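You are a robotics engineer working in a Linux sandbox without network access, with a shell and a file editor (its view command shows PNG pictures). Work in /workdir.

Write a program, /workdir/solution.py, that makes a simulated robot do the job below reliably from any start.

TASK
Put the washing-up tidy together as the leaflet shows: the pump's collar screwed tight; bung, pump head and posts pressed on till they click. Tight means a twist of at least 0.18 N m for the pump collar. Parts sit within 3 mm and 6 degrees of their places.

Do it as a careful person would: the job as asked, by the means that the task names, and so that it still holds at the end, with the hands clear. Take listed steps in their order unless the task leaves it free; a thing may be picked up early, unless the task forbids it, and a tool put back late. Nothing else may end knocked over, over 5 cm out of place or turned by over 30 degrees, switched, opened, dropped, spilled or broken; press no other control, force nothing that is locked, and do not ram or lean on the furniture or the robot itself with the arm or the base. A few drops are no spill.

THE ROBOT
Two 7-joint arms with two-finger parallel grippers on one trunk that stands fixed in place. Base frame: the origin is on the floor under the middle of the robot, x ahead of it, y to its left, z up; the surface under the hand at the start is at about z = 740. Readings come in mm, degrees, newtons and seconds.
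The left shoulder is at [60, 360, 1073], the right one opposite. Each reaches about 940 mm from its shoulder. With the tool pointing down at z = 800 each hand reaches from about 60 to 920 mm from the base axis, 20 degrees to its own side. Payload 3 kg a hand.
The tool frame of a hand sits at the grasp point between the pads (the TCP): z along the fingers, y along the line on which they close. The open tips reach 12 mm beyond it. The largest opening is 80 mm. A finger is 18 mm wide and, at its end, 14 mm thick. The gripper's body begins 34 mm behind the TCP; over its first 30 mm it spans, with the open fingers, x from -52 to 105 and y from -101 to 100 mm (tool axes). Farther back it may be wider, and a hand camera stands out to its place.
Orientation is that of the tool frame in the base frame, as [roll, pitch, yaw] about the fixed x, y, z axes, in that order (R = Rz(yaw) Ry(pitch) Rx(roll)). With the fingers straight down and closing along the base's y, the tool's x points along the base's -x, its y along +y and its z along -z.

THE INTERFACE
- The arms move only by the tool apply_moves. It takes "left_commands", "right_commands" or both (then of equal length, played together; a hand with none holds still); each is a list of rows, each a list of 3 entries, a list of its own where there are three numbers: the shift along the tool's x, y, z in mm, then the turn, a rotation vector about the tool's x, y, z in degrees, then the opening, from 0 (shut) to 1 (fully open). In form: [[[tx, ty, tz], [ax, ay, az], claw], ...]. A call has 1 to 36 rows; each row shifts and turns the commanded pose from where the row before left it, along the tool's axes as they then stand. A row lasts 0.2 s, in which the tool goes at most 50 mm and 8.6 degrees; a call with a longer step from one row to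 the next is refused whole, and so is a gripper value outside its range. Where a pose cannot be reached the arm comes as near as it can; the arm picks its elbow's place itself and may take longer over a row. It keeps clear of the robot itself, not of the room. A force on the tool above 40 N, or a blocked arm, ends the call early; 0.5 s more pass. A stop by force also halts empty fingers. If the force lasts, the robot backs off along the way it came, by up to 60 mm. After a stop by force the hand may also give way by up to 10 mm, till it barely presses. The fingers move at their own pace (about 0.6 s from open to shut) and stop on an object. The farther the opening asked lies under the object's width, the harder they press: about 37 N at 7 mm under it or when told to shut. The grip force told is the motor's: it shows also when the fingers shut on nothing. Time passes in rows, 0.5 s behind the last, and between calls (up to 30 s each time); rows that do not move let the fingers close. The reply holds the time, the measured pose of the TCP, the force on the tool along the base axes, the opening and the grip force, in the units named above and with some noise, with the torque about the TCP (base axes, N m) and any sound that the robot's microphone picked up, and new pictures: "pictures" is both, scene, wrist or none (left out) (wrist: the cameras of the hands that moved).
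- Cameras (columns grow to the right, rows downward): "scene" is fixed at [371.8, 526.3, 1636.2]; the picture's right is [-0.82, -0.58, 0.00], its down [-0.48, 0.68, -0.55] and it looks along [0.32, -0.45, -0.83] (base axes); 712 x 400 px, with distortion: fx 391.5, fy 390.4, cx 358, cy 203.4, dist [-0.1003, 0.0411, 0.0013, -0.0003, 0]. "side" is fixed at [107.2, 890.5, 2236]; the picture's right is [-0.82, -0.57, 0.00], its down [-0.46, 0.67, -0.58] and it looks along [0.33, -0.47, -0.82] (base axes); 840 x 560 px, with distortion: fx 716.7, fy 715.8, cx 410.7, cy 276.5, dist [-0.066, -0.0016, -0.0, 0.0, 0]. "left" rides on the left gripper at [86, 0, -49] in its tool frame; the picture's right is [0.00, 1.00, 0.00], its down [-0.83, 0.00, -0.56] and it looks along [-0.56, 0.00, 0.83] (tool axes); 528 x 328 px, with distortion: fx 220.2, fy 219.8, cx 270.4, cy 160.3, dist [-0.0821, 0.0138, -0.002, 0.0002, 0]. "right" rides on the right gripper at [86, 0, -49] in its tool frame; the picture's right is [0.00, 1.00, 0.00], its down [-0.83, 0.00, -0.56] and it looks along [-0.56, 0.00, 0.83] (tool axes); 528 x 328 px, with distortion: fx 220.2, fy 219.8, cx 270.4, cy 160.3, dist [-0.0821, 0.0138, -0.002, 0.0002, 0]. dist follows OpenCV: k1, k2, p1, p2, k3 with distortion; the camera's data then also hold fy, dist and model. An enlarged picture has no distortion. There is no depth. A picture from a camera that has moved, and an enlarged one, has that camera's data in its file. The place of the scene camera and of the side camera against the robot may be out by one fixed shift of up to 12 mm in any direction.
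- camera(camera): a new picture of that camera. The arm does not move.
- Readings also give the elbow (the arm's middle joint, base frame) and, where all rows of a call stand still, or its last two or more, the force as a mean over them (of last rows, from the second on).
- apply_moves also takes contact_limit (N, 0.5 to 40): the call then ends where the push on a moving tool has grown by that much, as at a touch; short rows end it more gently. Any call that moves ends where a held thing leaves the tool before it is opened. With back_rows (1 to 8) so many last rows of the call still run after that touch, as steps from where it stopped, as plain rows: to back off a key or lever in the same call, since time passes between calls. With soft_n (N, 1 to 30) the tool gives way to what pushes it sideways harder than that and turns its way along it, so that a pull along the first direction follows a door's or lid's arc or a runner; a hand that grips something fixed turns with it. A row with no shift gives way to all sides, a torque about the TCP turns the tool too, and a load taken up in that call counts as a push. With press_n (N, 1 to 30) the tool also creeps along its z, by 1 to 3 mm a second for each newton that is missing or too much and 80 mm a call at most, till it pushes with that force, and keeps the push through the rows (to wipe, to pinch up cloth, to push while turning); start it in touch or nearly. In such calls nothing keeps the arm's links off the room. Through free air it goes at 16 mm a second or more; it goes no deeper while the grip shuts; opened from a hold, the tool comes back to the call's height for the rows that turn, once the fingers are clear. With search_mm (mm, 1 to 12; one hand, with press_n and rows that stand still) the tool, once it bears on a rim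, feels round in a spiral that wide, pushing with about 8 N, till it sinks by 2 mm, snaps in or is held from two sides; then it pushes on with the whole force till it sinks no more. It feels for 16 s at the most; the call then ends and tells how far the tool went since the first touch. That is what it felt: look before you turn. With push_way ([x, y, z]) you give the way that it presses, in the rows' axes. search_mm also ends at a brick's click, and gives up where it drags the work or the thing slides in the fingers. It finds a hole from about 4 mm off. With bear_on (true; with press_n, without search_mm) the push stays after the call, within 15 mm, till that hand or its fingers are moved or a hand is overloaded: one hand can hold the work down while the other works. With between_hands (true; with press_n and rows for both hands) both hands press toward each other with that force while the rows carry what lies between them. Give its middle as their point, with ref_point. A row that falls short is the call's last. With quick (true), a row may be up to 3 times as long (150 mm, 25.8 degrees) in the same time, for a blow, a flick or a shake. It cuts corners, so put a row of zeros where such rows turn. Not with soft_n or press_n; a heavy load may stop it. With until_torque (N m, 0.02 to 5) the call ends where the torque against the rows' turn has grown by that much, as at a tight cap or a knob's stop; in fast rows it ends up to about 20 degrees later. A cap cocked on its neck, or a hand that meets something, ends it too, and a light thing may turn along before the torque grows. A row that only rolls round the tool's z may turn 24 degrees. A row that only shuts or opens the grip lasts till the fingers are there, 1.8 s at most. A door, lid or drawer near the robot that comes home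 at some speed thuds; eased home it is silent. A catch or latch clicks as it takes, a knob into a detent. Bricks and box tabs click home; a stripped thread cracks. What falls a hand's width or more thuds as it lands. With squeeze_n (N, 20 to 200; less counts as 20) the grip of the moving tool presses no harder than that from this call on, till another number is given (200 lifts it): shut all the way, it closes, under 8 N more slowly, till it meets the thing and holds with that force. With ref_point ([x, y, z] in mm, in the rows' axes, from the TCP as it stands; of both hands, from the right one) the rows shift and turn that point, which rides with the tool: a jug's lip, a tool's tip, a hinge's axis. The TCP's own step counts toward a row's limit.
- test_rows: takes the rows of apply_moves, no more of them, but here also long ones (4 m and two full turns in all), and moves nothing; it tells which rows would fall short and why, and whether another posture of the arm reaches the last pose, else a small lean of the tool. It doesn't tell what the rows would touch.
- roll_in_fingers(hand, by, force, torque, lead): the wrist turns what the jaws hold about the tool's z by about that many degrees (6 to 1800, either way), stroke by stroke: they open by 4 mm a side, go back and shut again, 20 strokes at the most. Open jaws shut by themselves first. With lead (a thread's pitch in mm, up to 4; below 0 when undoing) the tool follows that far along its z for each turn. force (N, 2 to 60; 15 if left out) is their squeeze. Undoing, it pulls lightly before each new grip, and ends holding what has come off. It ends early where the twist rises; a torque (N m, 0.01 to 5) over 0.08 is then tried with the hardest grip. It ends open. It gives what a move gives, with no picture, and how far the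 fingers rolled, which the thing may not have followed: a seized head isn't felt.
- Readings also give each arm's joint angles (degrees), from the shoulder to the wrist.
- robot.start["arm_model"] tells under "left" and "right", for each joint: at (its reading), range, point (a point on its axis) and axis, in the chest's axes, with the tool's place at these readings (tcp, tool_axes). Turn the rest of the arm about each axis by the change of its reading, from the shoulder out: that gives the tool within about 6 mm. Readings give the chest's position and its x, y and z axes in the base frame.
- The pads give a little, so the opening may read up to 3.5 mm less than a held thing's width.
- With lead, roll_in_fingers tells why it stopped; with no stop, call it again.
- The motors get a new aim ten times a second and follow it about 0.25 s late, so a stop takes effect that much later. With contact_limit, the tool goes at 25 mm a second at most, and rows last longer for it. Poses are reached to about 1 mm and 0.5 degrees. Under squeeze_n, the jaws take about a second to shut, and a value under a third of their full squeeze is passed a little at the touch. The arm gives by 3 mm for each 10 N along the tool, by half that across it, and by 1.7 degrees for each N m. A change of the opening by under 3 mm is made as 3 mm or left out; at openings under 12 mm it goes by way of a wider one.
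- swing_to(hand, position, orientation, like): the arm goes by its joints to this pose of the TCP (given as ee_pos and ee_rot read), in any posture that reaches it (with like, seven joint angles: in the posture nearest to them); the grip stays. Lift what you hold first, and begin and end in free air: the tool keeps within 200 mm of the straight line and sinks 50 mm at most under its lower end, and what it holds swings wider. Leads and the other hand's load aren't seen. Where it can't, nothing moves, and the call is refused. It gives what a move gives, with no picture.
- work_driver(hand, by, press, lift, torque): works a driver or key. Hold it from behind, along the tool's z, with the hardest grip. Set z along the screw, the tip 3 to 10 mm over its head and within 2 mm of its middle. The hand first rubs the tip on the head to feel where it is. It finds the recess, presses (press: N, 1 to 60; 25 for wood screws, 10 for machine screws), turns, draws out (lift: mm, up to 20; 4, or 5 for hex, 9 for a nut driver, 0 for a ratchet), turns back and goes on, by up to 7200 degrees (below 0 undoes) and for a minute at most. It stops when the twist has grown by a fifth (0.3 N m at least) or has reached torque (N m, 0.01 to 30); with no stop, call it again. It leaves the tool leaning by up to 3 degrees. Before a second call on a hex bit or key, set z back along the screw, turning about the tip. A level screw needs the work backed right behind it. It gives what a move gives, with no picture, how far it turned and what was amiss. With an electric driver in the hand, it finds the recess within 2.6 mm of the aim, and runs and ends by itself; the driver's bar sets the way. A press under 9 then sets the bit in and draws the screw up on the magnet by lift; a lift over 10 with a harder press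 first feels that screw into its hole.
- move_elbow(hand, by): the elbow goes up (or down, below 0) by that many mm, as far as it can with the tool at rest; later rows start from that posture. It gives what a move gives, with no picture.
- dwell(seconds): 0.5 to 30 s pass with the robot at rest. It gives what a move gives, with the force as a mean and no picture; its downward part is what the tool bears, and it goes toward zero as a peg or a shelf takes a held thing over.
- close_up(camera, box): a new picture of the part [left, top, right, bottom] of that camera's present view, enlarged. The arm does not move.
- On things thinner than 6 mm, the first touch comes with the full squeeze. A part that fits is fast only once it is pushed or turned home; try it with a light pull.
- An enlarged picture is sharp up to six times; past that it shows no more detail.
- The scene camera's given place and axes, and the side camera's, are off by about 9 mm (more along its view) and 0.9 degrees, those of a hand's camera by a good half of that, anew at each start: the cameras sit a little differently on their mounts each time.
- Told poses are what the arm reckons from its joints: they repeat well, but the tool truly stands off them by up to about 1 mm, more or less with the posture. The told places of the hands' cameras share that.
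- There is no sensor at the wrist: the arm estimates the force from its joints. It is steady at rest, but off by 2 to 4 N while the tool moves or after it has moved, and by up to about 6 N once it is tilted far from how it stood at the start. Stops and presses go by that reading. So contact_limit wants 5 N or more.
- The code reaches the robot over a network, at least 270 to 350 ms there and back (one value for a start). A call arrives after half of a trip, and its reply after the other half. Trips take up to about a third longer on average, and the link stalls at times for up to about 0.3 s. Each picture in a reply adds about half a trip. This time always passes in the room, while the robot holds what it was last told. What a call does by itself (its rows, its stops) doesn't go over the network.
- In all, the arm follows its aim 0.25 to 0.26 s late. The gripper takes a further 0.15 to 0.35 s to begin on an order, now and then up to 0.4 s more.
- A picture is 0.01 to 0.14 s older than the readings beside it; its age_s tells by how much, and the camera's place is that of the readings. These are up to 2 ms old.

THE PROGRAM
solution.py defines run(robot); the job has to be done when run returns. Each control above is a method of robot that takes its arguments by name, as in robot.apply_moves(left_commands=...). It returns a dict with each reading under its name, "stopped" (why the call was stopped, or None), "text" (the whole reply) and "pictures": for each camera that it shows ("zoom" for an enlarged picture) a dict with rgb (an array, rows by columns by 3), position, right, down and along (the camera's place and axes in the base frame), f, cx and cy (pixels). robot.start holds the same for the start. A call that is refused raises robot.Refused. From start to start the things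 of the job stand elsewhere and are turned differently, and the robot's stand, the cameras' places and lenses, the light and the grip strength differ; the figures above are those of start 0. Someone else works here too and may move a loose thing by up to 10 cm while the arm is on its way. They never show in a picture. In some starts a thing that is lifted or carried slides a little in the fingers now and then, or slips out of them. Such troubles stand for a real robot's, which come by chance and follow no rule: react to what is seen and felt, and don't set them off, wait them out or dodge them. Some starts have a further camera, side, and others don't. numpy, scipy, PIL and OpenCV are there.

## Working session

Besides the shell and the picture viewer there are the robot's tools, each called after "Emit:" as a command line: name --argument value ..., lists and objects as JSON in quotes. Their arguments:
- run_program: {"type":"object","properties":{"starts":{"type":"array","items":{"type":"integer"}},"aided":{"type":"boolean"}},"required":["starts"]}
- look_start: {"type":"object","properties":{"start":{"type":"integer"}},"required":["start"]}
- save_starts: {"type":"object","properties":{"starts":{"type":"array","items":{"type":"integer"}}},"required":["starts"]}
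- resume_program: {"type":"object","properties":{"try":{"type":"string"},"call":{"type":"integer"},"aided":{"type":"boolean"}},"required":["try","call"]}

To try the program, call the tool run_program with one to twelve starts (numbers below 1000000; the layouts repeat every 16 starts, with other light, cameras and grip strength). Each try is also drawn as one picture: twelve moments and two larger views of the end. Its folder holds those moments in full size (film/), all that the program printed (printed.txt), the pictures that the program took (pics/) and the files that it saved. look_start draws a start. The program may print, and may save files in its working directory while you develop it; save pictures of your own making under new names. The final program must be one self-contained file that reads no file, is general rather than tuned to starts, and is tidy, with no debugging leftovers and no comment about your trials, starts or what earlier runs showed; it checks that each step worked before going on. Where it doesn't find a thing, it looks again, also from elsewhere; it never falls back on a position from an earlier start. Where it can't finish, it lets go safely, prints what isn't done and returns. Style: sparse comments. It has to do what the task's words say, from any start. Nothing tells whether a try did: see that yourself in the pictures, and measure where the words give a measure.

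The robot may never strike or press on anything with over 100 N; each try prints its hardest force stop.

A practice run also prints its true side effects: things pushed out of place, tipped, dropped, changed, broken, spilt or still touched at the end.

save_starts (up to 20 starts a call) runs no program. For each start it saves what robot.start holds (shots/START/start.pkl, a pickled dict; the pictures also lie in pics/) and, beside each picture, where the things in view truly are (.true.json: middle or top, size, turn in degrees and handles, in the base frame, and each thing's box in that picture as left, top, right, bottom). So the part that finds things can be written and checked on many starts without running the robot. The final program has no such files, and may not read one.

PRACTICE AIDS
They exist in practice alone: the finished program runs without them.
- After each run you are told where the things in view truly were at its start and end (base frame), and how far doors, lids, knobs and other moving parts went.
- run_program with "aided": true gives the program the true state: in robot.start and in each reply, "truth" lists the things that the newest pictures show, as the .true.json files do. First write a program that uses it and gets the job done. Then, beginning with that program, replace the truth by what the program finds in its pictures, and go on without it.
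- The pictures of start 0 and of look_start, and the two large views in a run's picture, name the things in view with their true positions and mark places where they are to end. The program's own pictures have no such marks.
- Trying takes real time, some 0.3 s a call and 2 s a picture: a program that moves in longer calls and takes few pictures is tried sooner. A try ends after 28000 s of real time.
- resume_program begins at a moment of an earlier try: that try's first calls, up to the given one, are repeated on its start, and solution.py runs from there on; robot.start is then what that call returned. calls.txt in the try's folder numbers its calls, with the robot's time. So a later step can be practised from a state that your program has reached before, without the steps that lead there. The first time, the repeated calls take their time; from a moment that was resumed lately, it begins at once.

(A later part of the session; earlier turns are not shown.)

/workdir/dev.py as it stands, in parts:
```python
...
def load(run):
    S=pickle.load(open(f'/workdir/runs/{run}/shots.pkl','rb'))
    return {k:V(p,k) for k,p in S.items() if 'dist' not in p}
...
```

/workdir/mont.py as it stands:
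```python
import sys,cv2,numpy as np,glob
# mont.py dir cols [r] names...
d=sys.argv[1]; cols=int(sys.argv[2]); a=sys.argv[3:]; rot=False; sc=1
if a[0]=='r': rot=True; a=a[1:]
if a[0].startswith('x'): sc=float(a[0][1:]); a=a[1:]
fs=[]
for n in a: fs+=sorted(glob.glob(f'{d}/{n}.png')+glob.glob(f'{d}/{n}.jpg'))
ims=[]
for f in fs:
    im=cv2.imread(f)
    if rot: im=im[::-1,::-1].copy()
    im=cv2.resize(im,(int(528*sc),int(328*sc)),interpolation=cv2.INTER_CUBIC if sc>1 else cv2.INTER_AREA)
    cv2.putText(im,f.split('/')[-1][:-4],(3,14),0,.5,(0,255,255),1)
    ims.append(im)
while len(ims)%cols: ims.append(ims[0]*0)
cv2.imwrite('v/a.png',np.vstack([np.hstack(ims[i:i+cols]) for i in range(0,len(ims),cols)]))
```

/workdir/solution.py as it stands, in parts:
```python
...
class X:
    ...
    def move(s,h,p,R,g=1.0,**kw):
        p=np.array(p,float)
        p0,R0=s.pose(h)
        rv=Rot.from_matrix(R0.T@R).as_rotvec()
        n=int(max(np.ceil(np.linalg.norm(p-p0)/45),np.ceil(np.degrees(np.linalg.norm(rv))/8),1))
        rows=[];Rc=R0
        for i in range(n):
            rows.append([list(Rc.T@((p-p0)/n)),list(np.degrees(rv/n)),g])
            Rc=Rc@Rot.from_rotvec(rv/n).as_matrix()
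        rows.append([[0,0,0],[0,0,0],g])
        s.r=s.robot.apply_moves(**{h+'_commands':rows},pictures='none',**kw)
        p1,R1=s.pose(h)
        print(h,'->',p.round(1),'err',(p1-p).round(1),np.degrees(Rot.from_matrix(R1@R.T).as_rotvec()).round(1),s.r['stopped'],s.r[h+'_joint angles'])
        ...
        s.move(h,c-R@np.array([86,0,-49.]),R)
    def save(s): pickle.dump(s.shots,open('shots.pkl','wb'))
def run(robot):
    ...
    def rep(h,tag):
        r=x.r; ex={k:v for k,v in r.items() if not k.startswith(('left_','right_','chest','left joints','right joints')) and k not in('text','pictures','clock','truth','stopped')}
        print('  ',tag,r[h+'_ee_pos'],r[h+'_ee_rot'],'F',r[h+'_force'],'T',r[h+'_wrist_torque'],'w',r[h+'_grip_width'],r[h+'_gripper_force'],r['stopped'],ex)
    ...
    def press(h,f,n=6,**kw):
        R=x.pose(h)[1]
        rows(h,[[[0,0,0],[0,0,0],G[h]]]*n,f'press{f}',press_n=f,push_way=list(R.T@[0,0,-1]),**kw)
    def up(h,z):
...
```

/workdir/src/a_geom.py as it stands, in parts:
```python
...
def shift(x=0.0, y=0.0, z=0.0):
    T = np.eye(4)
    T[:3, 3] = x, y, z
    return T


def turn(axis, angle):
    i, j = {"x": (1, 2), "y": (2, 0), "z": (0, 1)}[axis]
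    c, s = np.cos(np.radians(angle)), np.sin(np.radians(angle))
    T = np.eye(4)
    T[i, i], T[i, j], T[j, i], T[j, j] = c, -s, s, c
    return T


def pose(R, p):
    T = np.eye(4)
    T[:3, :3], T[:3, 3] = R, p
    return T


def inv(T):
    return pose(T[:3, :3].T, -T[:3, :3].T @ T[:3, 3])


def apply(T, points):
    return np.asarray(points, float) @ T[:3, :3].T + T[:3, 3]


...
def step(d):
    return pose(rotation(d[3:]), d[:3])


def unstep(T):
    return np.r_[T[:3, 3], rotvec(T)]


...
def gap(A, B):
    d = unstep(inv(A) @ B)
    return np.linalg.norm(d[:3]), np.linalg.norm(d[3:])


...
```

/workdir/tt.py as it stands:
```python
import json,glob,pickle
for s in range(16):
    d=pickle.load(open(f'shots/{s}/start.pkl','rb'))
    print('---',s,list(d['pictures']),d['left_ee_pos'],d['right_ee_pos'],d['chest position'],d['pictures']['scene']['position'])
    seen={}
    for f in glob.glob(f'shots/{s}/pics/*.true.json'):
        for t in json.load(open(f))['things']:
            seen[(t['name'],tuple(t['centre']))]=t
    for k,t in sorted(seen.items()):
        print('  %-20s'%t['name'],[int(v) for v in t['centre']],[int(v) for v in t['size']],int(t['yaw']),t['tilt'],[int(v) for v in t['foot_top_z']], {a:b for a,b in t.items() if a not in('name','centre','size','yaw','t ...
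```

```bash
cd /workdir; ls runs/006_start8 runs/006_start8/film; python3 tt.py | head -150; python3 mont.py runs/006_start8 3 r 'tube_*'
```

```text
runs/006_start8:
bar_o00.png
bung_h0.png
bung_o00.png
bung_o10.png
calls.txt
collar_h0.png
collar_o00.png
collar_o10.png
cup_h0.png
cup_o00.png
cup_o10.png
div_h0.png
div_o00.png
div_o10.png
film
film.png
flask_h0.png
flask_o00.png
flask_o10.png
fullleft.png
fullright.png
head_h0.png
head_o00.png
head_o10.png
pics
post_h0.png
post_h1.png
post_h2.png
post_o00.png
post_o01.png
post_o02.png
post_o10.png
post_o11.png
post_o12.png
printed.txt
solution.py
tube_h0.png
tube_h1.png
tube_h2.png
tube_o00.png
tube_o01.png
tube_o02.png
tube_o10.png
tube_o11.png
tube_o12.png

runs/006_start8/film:
00_0s.png
01_25s.png
02_52s.png
03_76s.png
04_100s.png
05_129s.png
06_158s.png
07_202s.png
08_265s.png
09_329s.png
10_410s.png
11_497s.png
--- 0 ['scene', 'right', 'left', 'side'] [451.4, 281.3, 1069.0] [609.7, -274.6, 1016.5] [0.0, 0.0, 1073.1] [ 371.8  526.3 1636.2]
  bamboo bar           [725, -43, 746] [236, 18, 12] 2 0 [740, 752] 
  brush holder         [821, -193, 784] [52, 52, 78] -98 0 [745, 823] 
  drain bung           [772, 405, 754] [18, 18, 26] -176 96 [743, 764] 
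  pump collar          [731, 508, 754] [36, 36, 18] 165 0 [745, 763] 
  pump head            [708, 452, 759] [26, 52, 28] -100 0 [745, 773] 
  pump tube            [827, 386, 809] [27, 27, 120] -100 0 [749, 869] 
  rail insert          [739, -242, 749] [255, 250, 19] -98 0 [740, 759] 
  rail post            [820, -340, 827] [13, 13, 163] -98 0 [746, 909] 
  rail post            [828, -285, 827] [13, 13, 163] -98 0 [746, 909] 
  sponge divider       [718, -279, 777] [12, 62, 64] -98 0 [745, 809] 
  sponge divider       [730, -200, 777] [12, 62, 64] -98 0 [745, 809] 
  square soap flask    [853, 253, 788] [56, 56, 96] -67 0 [740, 836] 
  tidy base            [735, 61, 758] [260, 120, 37] -176 0 [740, 777] 
--- 1 ['scene', 'right', 'left', 'side'] [605.2, 262.7, 1039.2] [511.1, -249.1, 1082.6] [0.0, 0.0, 1073.2] [ 828.6  576.8 1629.3]
  bamboo bar           [496, -129, 751] [236, 18, 12] -30 3 [740, 763] 
  brush holder         [771, -197, 784] [52, 52, 78] -82 0 [745, 823] 
  drain bung           [694, 348, 754] [18, 18, 26] 68 96 [743, 764] 
  pump collar          [674, 470, 754] [36, 36, 18] -94 0 [745, 763] 
  pump head            [645, 373, 759] [26, 52, 28] -180 0 [745, 773] 
  pump insert          [699, 408, 785] [210, 230, 91] -94 0 [740, 831] 
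  pump tube            [770, 352, 809] [27, 27, 120] -94 0 [749, 869] 
  rail insert          [705, -267, 749] [255, 250, 19] -82 0 [740, 759] 
  rail post            [803, -284, 827] [13, 13, 163] -82 0 [746, 909] 
  rail post            [811, -338, 827] [13, 13, 163] -82 0 [746, 909] 
  sponge divider       [684, -230, 777] [12, 62, 64] -82 0 [745, 809] 
  sponge divider       [696, -309, 777] [12, 62, 64] -82 0 [745, 809] 
  square soap flask    [937, 161, 788] [56, 56, 96] -164 0 [740, 836] 
  tidy base            [710, 35, 758] [260, 120, 37] 81 0 [740, 777] 
--- 2 ['scene', 'right', 'left', 'side'] [569.4, 379.7, 1038.4] [646.5, -175.9, 996.7] [-0.0, -0.1, 1073.2] [ 772.9  666.  1579.2]
  bamboo bar           [551, -184, 758] [236, 18, 12] -98 0 [752, 764] 
  brush holder         [729, -147, 784] [52, 52, 78] -98 0 [745, 823] 
  drain bung           [628, 454, 754] [18, 18, 26] 19 96 [740, 767] 
  pump collar          [684, 501, 754] [36, 36, 18] 117 0 [745, 763] 
  pump head            [611, 483, 759] [26, 52, 28] -95 0 [745, 773] 
  pump insert          [650, 500, 785] [210, 230, 91] -90 0 [740, 831] 
  pump tube            [725, 450, 809] [27, 27, 120] -90 0 [749, 869] 
  rail insert          [647, -197, 749] [255, 250, 19] -98 0 [740, 759] 
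  rail post            [730, -293, 827] [13, 13, 163] -98 0 [746, 909] 
  rail post            [737, -239, 827] [13, 13, 163] -98 0 [746, 909] 
  sponge divider       [627, -234, 777] [12, 62, 64] -98 0 [745, 809] 
  sponge divider       [637, -155, 777] [12, 62, 64] -98 0 [745, 809] 
  square soap flask    [666, 293, 788] [56, 56, 96] -114 0 [740, 836] 
  tidy base            [660, 104, 758] [260, 120, 37] 144 0 [740, 777] 
  tidy leaflet         [921, 20, 873] [420, 193, 265] -91 0 [740, 1005] 
--- 3 ['scene', 'right', 'left', 'side'] [647.0, 126.2, 994.6] [565.6, -341.6, 992.0] [0.1, 0.0, 1073.0] [ 529.4 -703.8 1552.5]
  bamboo bar           [572, -297, 752] [236, 18, 12] -5 3 [740, 763] 
  brush holder         [838, -344, 784] [52, 52, 78] -96 0 [745, 823] 
  drain bung           [753, 242, 754] [18, 18, 26] 41 96 [743, 764] 
  pump collar          [728, 368, 754] [36, 36, 18] -96 0 [745, 763] 
  pump head            [803, 352, 759] [26, 52, 28] 125 0 [745, 773] 
  pump insert          [751, 305, 785] [210, 230, 91] -96 0 [740, 831] 
  pump tube            [820, 247, 809] [27, 27, 120] -96 0 [749, 869] 
  rail insert          [758, -397, 749] [255, 250, 19] -96 0 [740, 759] 
  rail post            [844, -490, 827] [13, 13, 163] -96 0 [746, 909] 
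  rail post            [850, -436, 827] [13, 13, 163] -96 0 [746, 909] 
  sponge divider       [739, -435, 777] [12, 62, 64] -96 0 [745, 809] 
  sponge divider       [747, -355, 777] [12, 62, 64] -96 0 [745, 809] 
  square soap flask    [948, 182, 788] [56, 56, 96] -121 0 [740, 836] 
  tidy base            [700, 2, 758] [260, 120, 37] -131 0 [740, 777] 
--- 4 ['scene', 'right', 'left', 'side'] [437.0, 348.9, 1027.7] [482.4, -51.0, 1034.1] [0.1, 0.0, 1073.0] [ 787.1  960.5 1401.4]
  bamboo bar           [560, -30, 755] [236, 18, 12] -154 0 [749, 761] 
  brush holder         [705, -83, 784] [52, 52, 78] -90 0 [745, 823] 
  drain bung           [696, 495, 754] [18, 18, 26] -1 96 [743, 764] 
  pump collar          [611, 560, 754] [36, 36, 18] -88 0 [745, 763] 
  pump head            [591, 495, 759] [26, 52, 28] -88 0 [745, 773] 
  pump insert          [644, 502, 785] [210, 230, 91] -88 0 [740, 831] 
  pump tube            [720, 454, 809] [27, 27, 120] -88 0 [749, 869] 
  rail insert          [631, -144, 749] [255, 250, 19] -90 0 [740, 759] 
  rail post            [726, -228, 827] [13, 13, 163] -90 0 [746, 909] 
  rail post            [726, -173, 827] [13, 13, 163] -90 0 [746, 909] 
  sponge divider       [615, -104, 777] [12, 62, 64] -90 0 [745, 809] 
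  sponge divider       [616, -184, 777] [12, 62, 64] -90 0 [745, 809] 
  square soap flask    [891, 578, 788] [56, 56, 96] 57 0 [740, 836] 
  tidy base            [605, 201, 758] [260, 120, 37] 52 0 [740, 777] 
--- 5 ['scene', 'right', 'left', 'side'] [602.8, 246.8, 999.6] [551.5, -291.9, 1086.2] [0.1, 0.0, 1073.0] [ 833.8 -703.3 1453.3]
  bamboo bar           [606, -293, 758] [236, 18, 12] -87 0 [752, 764] 
  brush holder         [507, -14, 779] [52, 52, 78] 86 0 [740, 818] 
  drain bung           [684, 331, 759] [18, 18, 26] -92 0 [746, 772] 
  pump collar          [731, 461, 754] [36, 36, 18] 179 0 [745, 763] 
  pump head            [705, 376, 759] [26, 52, 28] 82 0 [745, 773] 
  pump insert          [716, 398, 785] [210, 230, 91] -92 0 [740, 831] 
  pump tube            [790, 345, 809] [27, 27, 120] -92 0 [749, 869] 
  rail insert          [703, -289, 749] [255, 250, 19] -87 0 [740, 759] 
  rail post            [799, -314, 827] [13, 13, 163] -87 0 [746, 909] 
  rail post            [802, -369, 827] [13, 13, 163] -87 0 [746, 909] 
  sponge divider       [686, -249, 777] [12, 62, 64] -87 0 [745, 809] 
  sponge divider       [690, -329, 777] [12, 62, 64] -87 0 [745, 809] 
  square soap flask    [871, 498, 788] [56, 56, 96] -168 0 [740, 836] 
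  tidy base            [734, 73, 758] [260, 120, 37] -82 0 [740, 777] 
--- 6 ['scene', 'right', 'left', 'side'] [415.8, 308.8, 1057.5] [504.3, -162.0, 1040.3] [-0.2, 0.2, 1072.9] [ 495.6 -615.9 1439.5]
  bamboo bar           [579, -213, 758] [236, 18, 12] -81 0 [752, 764] 
  brush holder         [703, -98, 784] [52, 52, 78] -167 0 [745, 823] 
  drain bung           [727, 459, 754] [18, 18, 26] -12 96 [743, 764] 
  pump collar          [715, 550, 754] [36, 36, 18] -157 0 [745, 763] 
  pump head            [665, 492, 759] [26, 52, 28] -80 0 [745, 773] 
  pump tube            [799, 471, 809] [27, 27, 120] -80 0 [749, 869] 
  rail insert          [675, -197, 749] [255, 250, 19] -81 0 [740, 759] 
  rail post            [774, -211, 827] [13, 13, 163] -81 0 [746, 909] 
  rail post            [783, -266, 827] [13, 13, 163] -81 0 [746, 909] 
  sponge divider       [654, -160, 777] [12, 62, 64] -81 0 [745, 809] 
  sponge divider       [667, -239, 777] [12, 62, 64] -81 0 [745, 809] 
  square soap flask    [918, 288, 788] [56, 56, 96] -100 0 [740, 836] 
  tidy base            [658, 206, 758] [260, 120, 37] 52 0 [740, 777] 
--- 7 ['scene', 'right', 'left', 'side'] [532.1, 237.1, 1029.7] [572.8, -291.5, 1072.7] [0.2, -0.0, 1072.9] [ 769.2 -896.8 1725.6]
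  bamboo bar           [574, -279, 758] [236, 18, 12] -92 0 [752, 764] 
  brush holder         [368, -39, 779] [52, 52, 78] -122 0 [740, 818] 
  drain bung           [623, 361, 754] [18, 18, 26] 111 97 [741, 766] 
  pump collar          [623, 469, 754] [36, 36, 18] -93 0 [745, 763] 
  pump head            [596, 406, 759] [26, 52, 28] -93 0 [745, 773] 
  pump insert          [649, 408, 785] [210, 230, 91] -93 0 [740, 831] 
  pump tube            [721, 353, 809] [27, 27, 120] -93 0 [749, 869] 
  rail insert          [671, -281, 749] [255, 250, 19] -92 0 [740, 759] 
  rail post            [764, -369, 827] [13, 13, 163] -92 0 [746, 909] 
  rail post            [766, -314, 827] [13, 13, 163] -92 0 [746, 909] 
  sponge divider       [655, -321, 777] [12, 62, 64] -92 0 [745, 809] 
  sponge divider       [657, -241, 777] [12, 62, 64] -92 0 [745, 809] 
  square soap flask    [816, 243, 788] [56, 56, 96] 38 0 [740, 836] 
  tidy base            [656, 95, 758] [260, 120, 37] 14 0 [740, 777] 
  tidy leaflet         [915, -125, 873] [420, 193, 265] -90 0 [740, 1005] 
--- 8 ['scene', 'right', 'left', 'side'] [479.9, 69.8, 998.2] [494.7, -283.7, 1076.8] [-0.0, 0.0, 1073.0] [  21.5 -598.9 1372.7]
  bamboo bar           [466, -253, 746] [236, 18, 12] 18 0 [740, 752] 
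  brush holder         [697, -180, 779] [52, 52, 78] -118 0 [740, 818] 
  drain bung           [608, 235, 759] [18, 18, 26] -92 0 [746, 772] 
  pump collar          [616, 344, 754] [36, 36, 18] 6 0 [745, 763] 
  pump head            [644, 227, 759] [26, 52, 28] 4 0 [745, 773] 
  pump insert          [639, 303, 785] [210, 230, 91] -92 0 [740, 831] 
  pump tube            [713, 250, 809] [27, 27, 120] -92 0 [749, 869] 
  rail insert          [624, -392, 749] [255, 250, 19] -82 0 [740, 759] 
  rail post            [722, -409, 827] [13, 13, 163] -82 0 [746, 909] 
  rail post            [729, -463, 827] [13, 13, 163] -82 0 [746, 909] 
  sponge divider       [603, -354, 777] [12, 62, 64] -82 0 [745, 809] 
  sponge divider       [614, -433, 777] [12, 62, 64] -82 0 [745, 809] 
  square soap flask    [854, 213, 788] [56, 56, 96] 6 0 [740, 836] 
  tidy base            [596, -48, 758] [260, 120, 37] -3 0 [740, 777] 
--- 9 ['scene', 'right', 'left', 'side'] [542.2, 320.7, 991.6] [532.8, -152.7, 1054.0] [-0.0, -0.0, 1072.8] [ 917.  -599.  1368.7]
  bamboo bar           [474, -89, 752] [236, 18, 12] 179 3 [740, 764] 
  brush holder         [454, -3, 779] [52, 52, 78] 161 0 [740, 818] 
  drain bung           [668, 401, 754] [18, 18, 26] 8 96 [743, 764] 
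  pump collar          [697, 501, 754] [36, 36, 18] 19 0 [745, 763] 
  pump head            [632, 452, 759] [26, 52, 28] -94 0 [745, 773] 
  pump insert          [639, 441, 785] [210, 230, 91] -89 0 [740, 831] 
  pump tube            [715, 392, 809] [27, 27, 120] -89 0 [749, 869] 
  rail insert          [641, -220, 749] [255, 250, 19] -101 0 [740, 759] 
  rail post            [719, -321, 827] [13, 13, 163] -101 0 [746, 909] 
  rail post            [729, -267, 827] [13, 13, 163] -101 0 [746, 909] 
  sponge divider       [619, -257, 777] [12, 62, 64] -101 0 [745, 809] 
  sponge divider       [634, -178, 777] [12, 62, 64] -101 0 [745, 809] 
  square soap flask    [889, 409, 788] [56, 56, 96] 157 0 [740, 836] 
  tidy base            [664, 116, 758] [260, 120, 37] -97 0 [740, 777] Exception ignored on flushing sys.stdout:
BrokenPipeError: [Errno 32] Broken pipe
```

View /workdir/v/a.png

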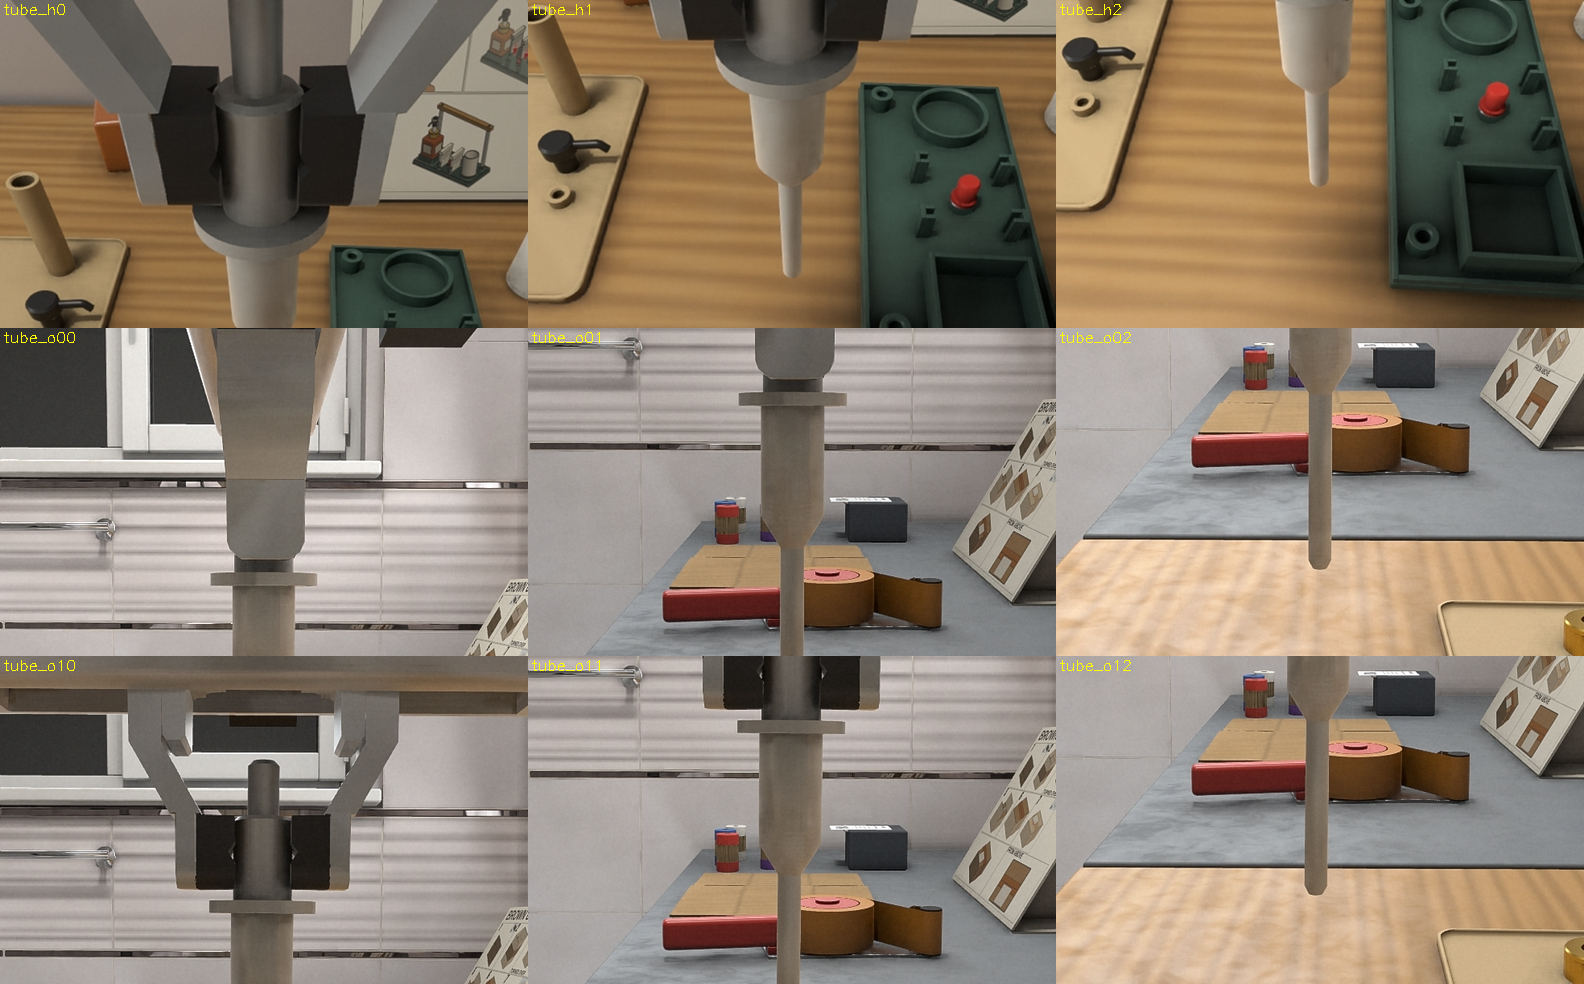

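View /workdir/start0/pics/000_side.png

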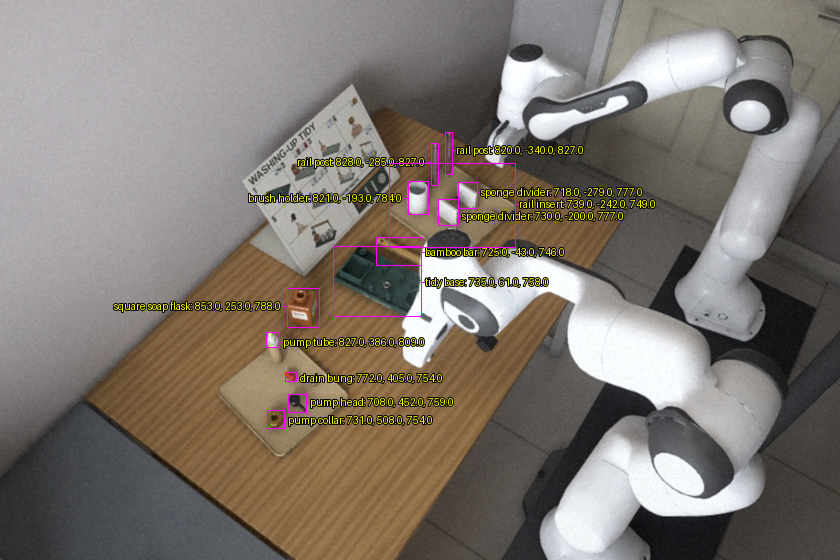

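```bash
cd /workdir; python3 - <<'E'
import pickle,cv2,numpy as np
ims=[]
for s in range(16):
    d=pickle.load(open(f'shots/{s}/start.pkl','rb'))
    for h in ('left','right')[s%2:s%2+1]:
        im=d['pictures'][h]['rgb'][::-1,::-1,::-1].copy()
        im=cv2.resize(im,(440,273),interpolation=cv2.INTER_AREA)
        cv2.putText(im,f'{s}{h}',(3,14),0,.5,(0,255,255),1); ims.append(im)
cv2.imwrite('v/a.png',np.vstack([np.hstack(ims[i:i+4]) for i in range(0,16,4)]))
d=pickle.load(open(f'shots/0/start.pkl','rb'))
print(d.keys()); print(d['arm_model']); print({k:v for k,v in d['pictures']['left'].items() if k!='rgb'})
E
cat shots/0/pics/*left*.true.json | head -c 1200
```

```text
dict_keys(['stopped', 'text', 'clock', 'left_ee_pos', 'left_ee_rot', 'left_force', 'left_wrist_torque', 'left_grip_width', 'left_gripper_force', 'left_joint angles', 'left_elbow', 'right_ee_pos', 'right_ee_rot', 'right_force', 'right_wrist_torque', 'right_grip_width', 'right_gripper_force', 'right_joint angles', 'right_elbow', 'chest position', 'chest axes', 'pictures', 'arm_model'])
{'left': {'at': [4.89, -26.03, 6.07, 145.37, 3.06, 60.55, 8.87], 'range': [[-164.0, 164.0], [-99.0, 99.0], [-164.0, 164.0], [6.0, 174.0], [-164.0, 164.0], [-33.0, 179.0], [-209.0, 119.0]], 'point': [[60.0, 360.0, 0.0], [60.0, 360.0, 0.0], [-78.2, 371.8, 283.9], [-5.5, 356.8, 319.9], [364.3, 294.8, 203.0], [364.3, 294.8, 203.0], [451.3, 281.3, 96.0]], 'axis': [[0.0, 0.0, -1.0], [0.0852, 0.9964, 0.0], [0.4373, -0.0374, -0.8985], [0.1794, 0.9827, 0.0464], [-0.8606, 0.1339, 0.4914], [0.1538, 0.9881, -0.0001], [-0.0003, 0.0001, 1.0]], 'slides': [False, False, False, False, False, False, False], 'tcp': [451.3, 281.3, -4.0], 'tool_axes': [[-1.0, -0.0004, -0.0003], [-0.0004, 1.0, -0.0001], [0.0003, -0.0001, -1.0]]}, 'right': {'at':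 [5.36, 4.8, 3.5, 120.97, -0.35, 54.25, 9.06], 'range': [[-164.0, 164.0], [-99.0, 99.0], [-164.0, 164.0], [6.0, 174.0], [-164.0, 164.0], [-33.0, 179.0], [-209.0, 119.0]], 'point': [[60.0, -360.0, 0.0], [60.0, -360.0, 0.0], [86.4, -357.5, 314.9], [167.6, -344.8, 308.0], [523.0, -288.7, 150.5], [523.0, -288.7, 150.5], [609.9, -274.8, 43.5]], 'axis': [[0.0, 0.0, 1.0], [-0.0934, 0.9956, 0.0], [0.0834, 0.0078, 0.9965], [-0.1539, 0.9881, 0.0051], [0.8013, 0.1278, -0.5845], [-0.1574, 0.9875, 0.0001], [-0.0002, 0.0001, -1.0]], 'slides': [False, False, False, False, False, False, False], 'tcp': [609.8, -274.8, -56.5], 'tool_axes': [[-1.0, 0.0, 0.0002], [0.0, 1.0, 0.0001], [-0.0002, 0.0001, -1.0]]}}
{'position': array([ 365.4,  281.2, 1117.7]), 'right': array([-0.0011,  1.    ,  0.001 ]), 'down': array([8.270e-01, 4.000e-04, 5.622e-01]), 'along': array([ 0.5622,  0.0014, -0.827 ]), 'f': 220.2, 'cx': 270.4, 'cy': 160.3, 'fy': 219.8, 'dist': array([-0.0821,  0.0138, -0.002 ,  0.0002,  0.    ]), 'model': 'radial', 'age_s': 0.044}
{"time_s": 0.0, "things": [{"name": "tidy base", "centre": [735.0, 61.0, 758.0], "size": [260.0, 120.0, 37.0], "yaw": -176.0, "tilt": 0, "foot_top_z": [740.0, 777.0], "box": [132, 156, 216, 244]}, {"name": "square soap flask", "centre": [853.0, 253.0, 788.0], "size": [56.0, 56.0, 96.0], "yaw": -67.0, "tilt": 0, "foot_top_z": [740.0, 836.0], "box": [245, 226, 275, 270]}, {"name": "pump tube", "centre": [827.0, 386.0, 809.0], "size": [27.0, 27.0, 120.0], "yaw": -100.0, "tilt": 0, "foot_top_z": [749.0, 869.0], "box": [311, 255, 324, 275]}, {"name": "sponge divider", "centre": [730.0, -200.0, 777.0], "size": [12.0, 62.0, 64.0], "yaw": -98.0, "tilt": 0, "foot_top_z": [745.0, 809.0], "box": [53, 192, 84, 227]}, {"name": "sponge divider", "centre": [718.0, -279.0,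 777.0], "size": [12.0, 62.0, 64.0], "yaw": -98.0, "tilt": 0, "foot_top_z": [745.0, 809.0], "box": [20, 187, 55, 222]}, {"name": "brush holder", "centre": [821.0, -193.0, 784.0], "size": [52.0, 52.0, 78.0], "yaw": -98.0, "tilt": 0, "foot_top_z": [745.0, 823.0], "box": [67, 216, 108, 255]}, {"name": "bamboo bar", "centre": [725.0, -43.0, 746.0], "size": [236.0, 18.0, 12.0], "yaw": 2.0, "tilt": 0, "foot_top_z": [740.0, 752.0], "box
```

View /workdir/v/a.png

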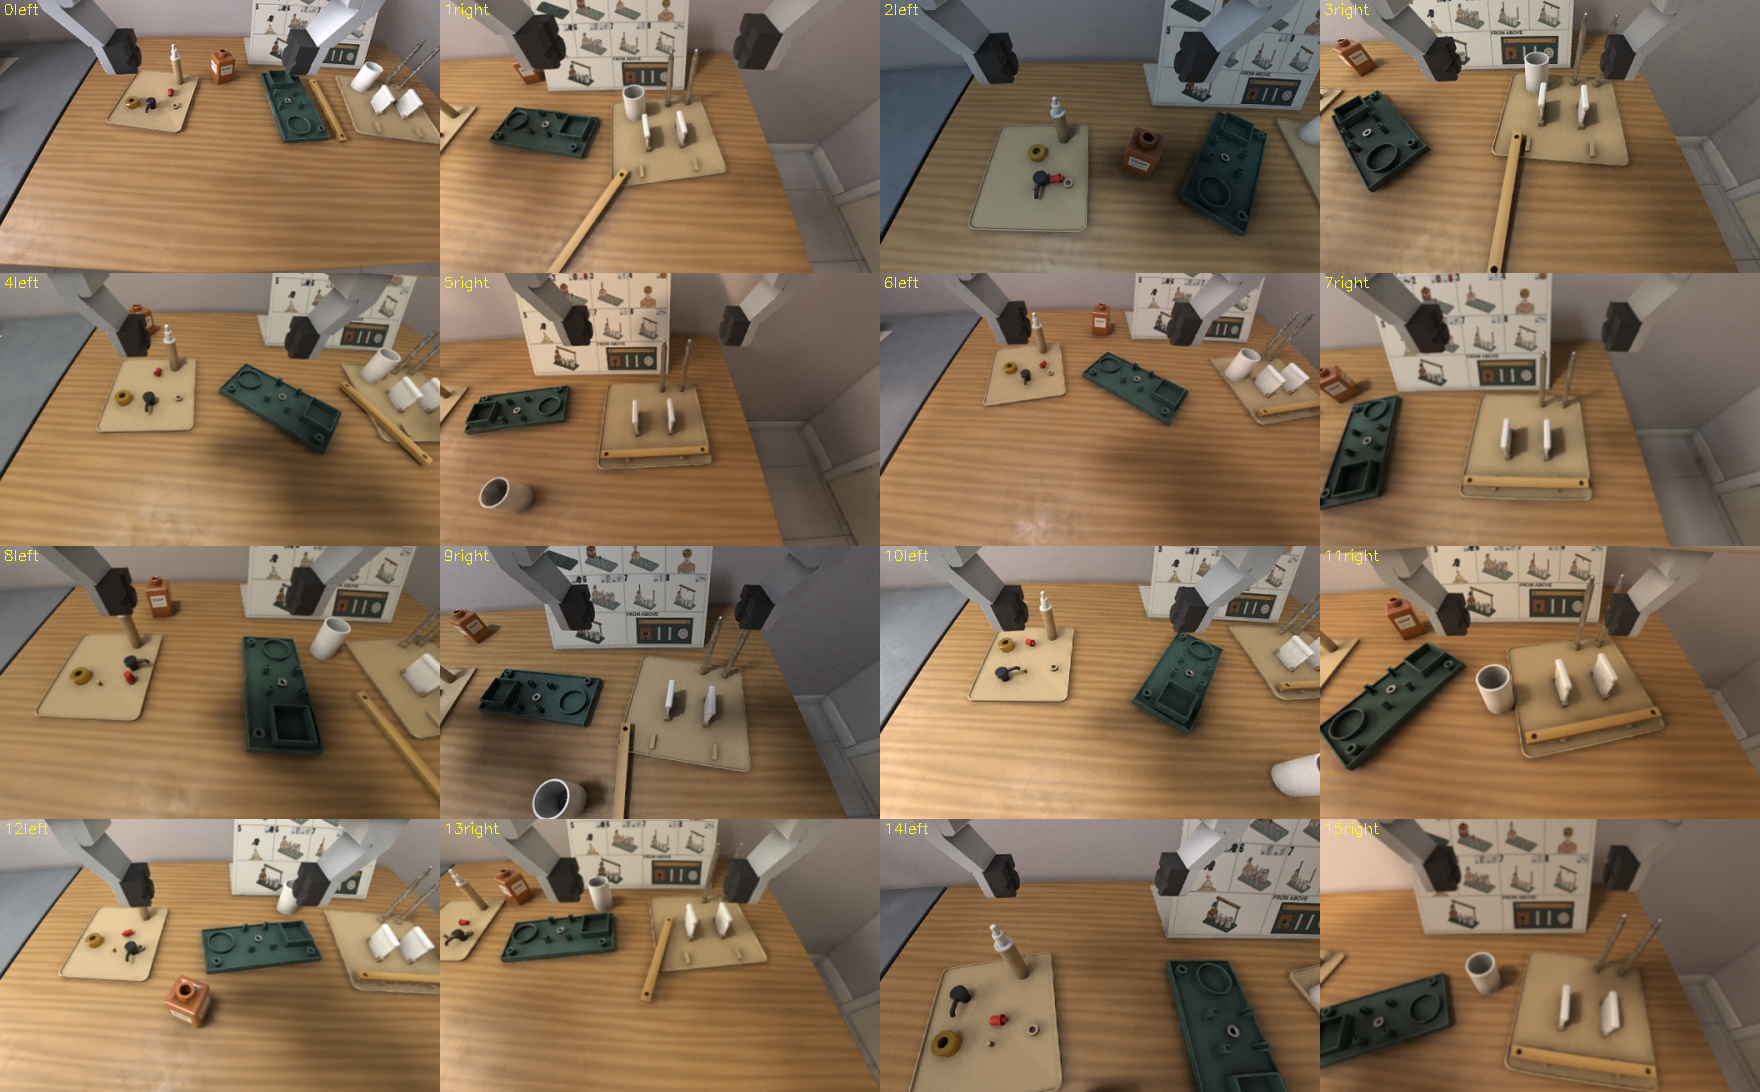

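```bash
cd /workdir; cat > explore2.py <<'E'
import pickle
DOWN=turn('y',180)
class Lost(Exception): pass
class X:
    def __init__(s,robot):
        s.robot=robot; s.r=robot.start; s.shots={}; s.G={h:s.r[h+'_grip_width'] for h in('left','right')}
        s.aim={h:s.at(h) for h in s.G}
    def at(s,h): return pose(Rotation.from_euler('xyz',s.r[h+'_ee_rot'],degrees=True).as_matrix(),s.r[h+'_ee_pos'])
    def rep(s,h,tag):
        r=s.r; ex={k:v for k,v in r.items() if not k.startswith(('left_','right_','chest','left joints','right joints')) and k not in('text','pictures','clock','truth','stopped','stops so far')}
        print('  ',tag,np.round(r[h+'_ee_pos'],1),np.round(r[h+'_ee_rot'],1),'F',r[h+'_force'],'T',r[h+'_wrist_torque'],'w',r[h+'_grip_width'],r[h+'_gripper_force'],r['stopped'] or '',ex or '')
    def rows(s,h,rs,tag=None,**kw):
        s.r=s.robot.apply_moves(**{h+'_commands':rs},pictures='none',**kw)
        if tag or s.r['stopped']: s.rep(h,tag)
        if 'left the tool' in (s.r['stopped'] or ''): raise Lost
    def go(s,h,T,g=None,v=30,**kw):
        if g is not None: s.G[h]=g
        A=s.aim[h]; d=unstep(inv(A)@T); n=int(np.ceil(max(np.linalg.norm(d[:3])/v,np.linalg.norm(d[3:])/8,.1)))
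        w=np.r_[.3,.65,np.ones(n),.65,.3] if n>1 else np.ones(1); f=np.r_[0,np.cumsum(w)]/w.sum()
        P=[A@step(d*k) for k in f]; rs=[[list(e[:3]),list(e[3:]),s.G[h]/80] for e in [unstep(inv(a)@b) for a,b in zip(P,P[1:])]]
        for i in range(0,len(rs),36): s.rows(h,rs[i:i+36],**kw)
        s.aim[h]=T
        e=gap(s.at(h),T)
        if e[0]>1.5 or e[1]>.8: print('   off',h,np.round(e,1),s.r[h+'_joint angles']); s.aim[h]=s.at(h)
    def fine(s,h,T):
        s.go(h,T,v=12)
        for i in range(2):
            e=inv(s.at(h))@T
            if np.linalg.norm(e[:3,3])<.4: break
            d=unstep(e); s.rows(h,[[list(d[:3]),list(d[3:]),s.G[h]/80]])
        print('   fine',np.round(unstep(inv(T)@s.at(h)),2)); s.aim[h]=s.at(h)
    def still(s,h): return [[0,0,0],[0,0,0],s.G[h]/80]
    def grip(s,h,w): s.G[h]=w; s.rows(h,[s.still(h)]*2,'grip')
    def down(s,h,d,lim=5,st=3):
        R=s.at(h)[:3,:3]; n=int(np.ceil(d/st))
        s.rows(h,[[list(R.T@[0,0,-d/n]),[0,0,0],s.G[h]/80]]*n,'down',contact_limit=lim); s.aim[h]=s.at(h)
    def press(s,h,f,n=6,**kw):
        R=s.at(h)[:3,:3]
        s.rows(h,[s.still(h)]*n,f'press{f}',press_n=f,push_way=list(R.T@[0,0,-1]),**kw); s.aim[h]=shift(z=-.3*max(0,s.r[h+'_force'][2]))@s.at(h)
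    def relax(s,h): s.go(h,s.at(h))
    def up(s,h,z,**kw): T=s.aim[h].copy(); T[2,3]=z; s.go(h,T,**kw)
    def zoom(s,name,h,P,k):
        c=s.robot.start['pictures'].get(h); C=s.at(h)@shift(86,0,-49)@turn('y',-34.2)@turn('z',90)
        q=apply(inv(C),P); x,y=q[:2]/q[2]; r2=x*x+y*y; m=1-.08*r2+.014*r2*r2
        u,v=268+220*x*m,162+220*y*m; W,H=528,328
        u=np.clip(u,W/k/2,W-W/k/2);v=np.clip(v,H/k/2,H-H/k/2)
        r=s.robot.close_up(camera=h,box=[u-W/k/2,v-H/k/2,u+W/k/2,v+H/k/2]); p=r['pictures']['zoom']
        p.update(hand=h,tool=s.at(h),tools={a:s.at(a) for a in s.G},ws={a:s.r[a+'_grip_width'] for a in s.G},truth=r.get('truth')); s.shots[name]=p
        cv2.imwrite(name+'.png',p['rgb'][:,:,::-1])
    def truth(s,names):
        r=s.robot.camera(camera='scene'); print('   truth',[(t['name'],t['centre'],t['yaw'],t['tilt'],t['foot_top_z']) for t in r['truth'] if any(n in t['name'] for n in names)])
    def save(s): pickle.dump(s.shots,open('shots.pkl','wb'))
def P(p,yaw=0,pitch=0): return shift(*p)@turn('z',yaw)@turn('y',-pitch)@DOWN
E
cat > e1.py <<'E'
def run(robot):
    x=X(robot)
    try: job(x,robot)
    except Lost: print('LOST')
    finally: x.save()
def job(x,robot):
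    L,R='left','right'
    B=shift(596.1,-48.25,740)@turn('z',-3.15)
    def at(u,v,w): return apply(B,[u,v,w])
    def show(name,h,yaw,depth,ks,under=None,pitch=0):
        o=R if h==L else L; s=1 if h==L else -1
        x.r=robot.dwell(seconds=1); x.rep(h,'held')
        x.go(h,P([450,s*60,1050],yaw,pitch)); x.go(o,P([450,-s*70,1060],90*s,50),80,v=45)
        for i,a in enumerate([0,-s*90]):
            if a: x.go(h,P([450,s*60,1050],yaw+a,pitch))
            for j,(d,k) in enumerate(zip(depth,ks)):
                x.zoom(f'{name}_o{i}{j}',o,[450,s*60,1050-d],k)
                if i==0: x.zoom(f'{name}_h{j}',h,[450,s*60,1050-d],max(1,k*.6))
        if under:
            x.go(o,P([450,-s*20,1050-under],90*s,85),80); x.zoom(f'{name}_u',o,[450,s*60,1050-under],4); x.go(o,P([450,-s*70,1060],90*s,50))
        x.go(o,P([400,-s*300,1060],0,0),v=45); x.go(h,P([450,s*60,1000],yaw,pitch))
    def pick(h,p,yaw,w,zz=1000,pitch=0):
        x.go(h,P([p[0],p[1],zz],yaw,pitch),w,v=45); x.go(h,P(np.add(p,[0,0,30]),yaw,pitch)); x.fine(h,P(p,yaw,pitch)); x.grip(h,0); x.up(h,p[2]+20,v=8); x.up(h,zz)
    def over(h,p,yaw,pitch=0):
        x.go(h,P([p[0],p[1],1000],yaw,pitch)); x.go(h,P(p+[0,0,15],yaw,pitch)); x.fine(h,P(p,yaw,pitch))
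    x.truth(['base','flask'])
    x.go(R,P([400,-300,1060]),v=45)
    pick(L,[854.3,213,810],6,80,pitch=15); show('flask',L,6,[20],[1.7],70,pitch=15)
    over(L,at(-90,-12.3,36+70+4),-3.15,15); x.down(L,35); x.press(L,5); x.relax(L); x.grip(L,75); x.up(L,1000); x.truth(['flask'])
    pick(L,[713.3,250,749+100],0,40)
    over(L,at(-90,-12.3,12.5+95+100+4),0); x.down(L,100,st=4); x.press(L,5); x.relax(L); x.grip(L,40); x.up(L,1000); x.truth(['tube'])
    pick(L,[615.6,344.3,759],0,56); show('collar',L,0,[5],[5],14)
    over(L,at(-90,-12.3,12.5+95+38+14+4),60); x.down(L,60); x.press(L,5); x.truth(['collar'])
    for i in range(14):
        x.rows(L,[[[0,0,0],[0,0,10],0]]*12,'turn',press_n=5,until_torque=.25)
        if x.r['stopped']: break
        x.rows(L,[[[0,0,0],[0,0,0],.6]]*4+[[[0,0,0],[0,0,-20],.6]]*6+[[[0,0,0],[0,0,0],0]]*4,'back')
    x.r=robot.dwell(seconds=1); x.rep(L,'tight'); x.aim[L]=x.at(L)
    x.grip(L,56); x.up(L,1000); x.truth(['collar','base','flask','tube'])
    pick(L,[643,239.6,769],-86,40); show('head',L,-86+90,[10],[4],24)
    over(L,at(-90,-12.3,12.5+95+38+24+4),-93.15); x.down(L,24)
    for f in(5,10,15,20,25): x.press(L,f)
    x.relax(L); x.grip(L,44); x.up(L,1000); x.truth(['head'])
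    x.go(L,P([400,300,1060]),v=45)
    pick(R,[603.1,-354.4,745+60],8,36); show('div',R,8,[25],[2.7],60)
    over(R,np.array([603.1,-354.4,745+60+16]),8); x.down(R,20); x.grip(R,36); x.up(R,1000)
    pick(R,[722.2,-408.9,746+138],98,36,1020); show('post',R,0,[-10,60,128],[4,4,4],138)
    over(R,at(107.6,43,26.5+138+4),0); x.down(R,24)
    for f in(5,10,15,20,25): x.press(R,f)
    x.relax(R); x.grip(R,36); x.up(R,1000); x.truth(['post'])
    pick(R,[729.4,-463.3,746+138],8,36,1020)
    over(R,at(-107.6,43,26.5+138+4),0); x.down(R,24)
    for f in(5,10,15,20,25): x.press(R,f)
    x.relax(R); x.grip(R,36); x.up(R,1000); x.truth(['post'])
    pick(R,[466,-253,754.],18,40); x.go(R,P([450,-60,1050],0)); x.go(L,P([560,40,1060],-90,50),v=45)
    x.zoom('bar_o',L,[558,-60,1042],4); x.go(L,P([560,20,1042],-90,85)); x.zoom('bar_u',L,[558,-60,1042],4);  x.go(L,P([560,40,1060],-90,50)); x.go(L,P([400,300,1060]),v=45)
    x.zoom('bar_h',R,[400,-60,1042],1)
    over(R,at(0,43,26.5+150+14+4),-3.15); x.zoom('bar_h2',R,at(-107,43,180),2); x.down(R,24); x.press(R,5); x.press(R,10); x.relax(R); x.grip(R,40); x.up(R,1050); x.truth(['bar','post','base'])
    for i,(yaw,pit) in enumerate([(0,20),(70,30),(130,30)]):
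        C=P([0,0,0],yaw,pit)@shift(86,0,-49)@turn('y',-34.2); x.go(R,shift(*(at(0,0,90)-C[:3,3]-C[:3,2]*330))@P([0,0,0],yaw,pit))
        x.zoom(f'all{i}',R,at(0,0,90),1.8); x.zoom(f'pump{i}',R,at(-90,-12,125),6)
E
cat src/a_geom.py explore2.py e1.py > solution.py
```

```text
(no output)
```

Emit:
run_program --starts '[24]' --aided true

```text
start 24: the program crashed; ended at 1 s after 2 calls; force stops 0; side effects: none; picture: runs/007_start24/film.png
truly, at the start (base frame, mm): tidy base middle [596.0, -48.0, 758.0], turned -3.0 degrees; square soap flask middle [854.0, 213.0, 788.0], turned 6.0 degrees; pump tube middle [713.0, 250.0, 809.0], turned -92.0 degrees; sponge divider middle [603.0, -354.0, 777.0], turned -82.0 degrees; sponge divider middle [614.0, -433.0, 777.0], turned -82.0 degrees; brush holder middle [697.0, -180.0, 779.0], turned -118.0 degrees; bamboo bar middle [466.0, -253.0, 746.0], turned 18.0 degrees; pump collar middle [616.0, 344.0, 754.0], turned 6.0 degrees; pump head middle [644.0, 227.0, 759.0], turned 4.0 degrees; drain bung middle [608.0, 235.0, 759.0], turned -92.0 degrees; rail post middle [722.0, -409.0, 827.0], turned -82.0 degrees; rail post middle [729.0, -463.0, 827.0], turned -82.0 degrees; pump insert middle [639.0, 303.0, 785.0], turned -92.0 degrees; rail insert middle [624.0, -392.0, 749.0], turned -82.0 degrees
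truly, at the end (base frame, mm): tidy base middle [596.0, -48.0, 758.0], turned -3.0 degrees; square soap flask middle [854.0, 213.0, 788.0], turned 6.0 degrees; pump tube middle [713.0, 250.0, 809.0], turned -92.0 degrees; sponge divider middle [603.0, -354.0, 777.0], turned -82.0 degrees; sponge divider middle [614.0, -433.0, 777.0], turned -82.0 degrees; brush holder middle [697.0, -180.0, 779.0], turned -118.0 degrees; bamboo bar middle [466.0, -253.0, 746.0], turned 18.0 degrees; pump collar middle [616.0, 344.0, 754.0], turned 6.0 degrees; pump head middle [644.0, 227.0, 759.0], turned 4.0 degrees; drain bung middle [608.0, 235.0, 759.0], turned -92.0 degrees; rail post middle [722.0, -409.0, 827.0], turned -82.0 degrees; rail post middle [729.0, -463.0, 827.0], turned -82.0 degrees; pump insert middle [639.0, 303.0, 785.0], turned -92.0 degrees; rail insert middle [624.0, -392.0, 749.0], turned -82.0 degrees
   truth [('tidy base', [596.0, -48.0, 758.0], -3.0, 0, [740.0, 777.0]), ('square soap flask', [854.0, 213.0, 788.0], 6.0, 0, [740.0, 836.0])]
Traceback (most recent call last):
  File "solution.py", line 312, in run
    try: job(x,robot)
         ~~~^^^^^^^^^
  File "solution.py", line 336, in job
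    x.go(R,P([400,-300,1060]),v=45)
    ~~~~^^^^^^^^^^^^^^^^^^^^^^^^^^^
  File "solution.py", line 277, in go
    for i in range(0,len(rs),36): s.rows(h,rs[i:i+36],**kw)
                                  ~~~~~~^^^^^^^^^^^^^^^^^^^
  File "solution.py", line 269, in rows
    s.r=s.robot.apply_moves(**{h+'_commands':rs},pictures='none',**kw)
        ~~~~~~~~~~~~~~~~~~~^^^^^^^^^^^^^^^^^^^^^^^^^^^^^^^^^^^^^^^^^^^
Refused: 1.00125 is not a number from 0 to 1
```

```bash
cd /workdir; sed -i "s/s.G={h:s.r\[h+'_grip_width'\] for h in('left','right')}/s.G={h:min(80,s.r[h+'_grip_width']) for h in('left','right')}/" explore2.py; cat src/a_geom.py explore2.py e1.py > solution.py
```

```text
(no output)
```

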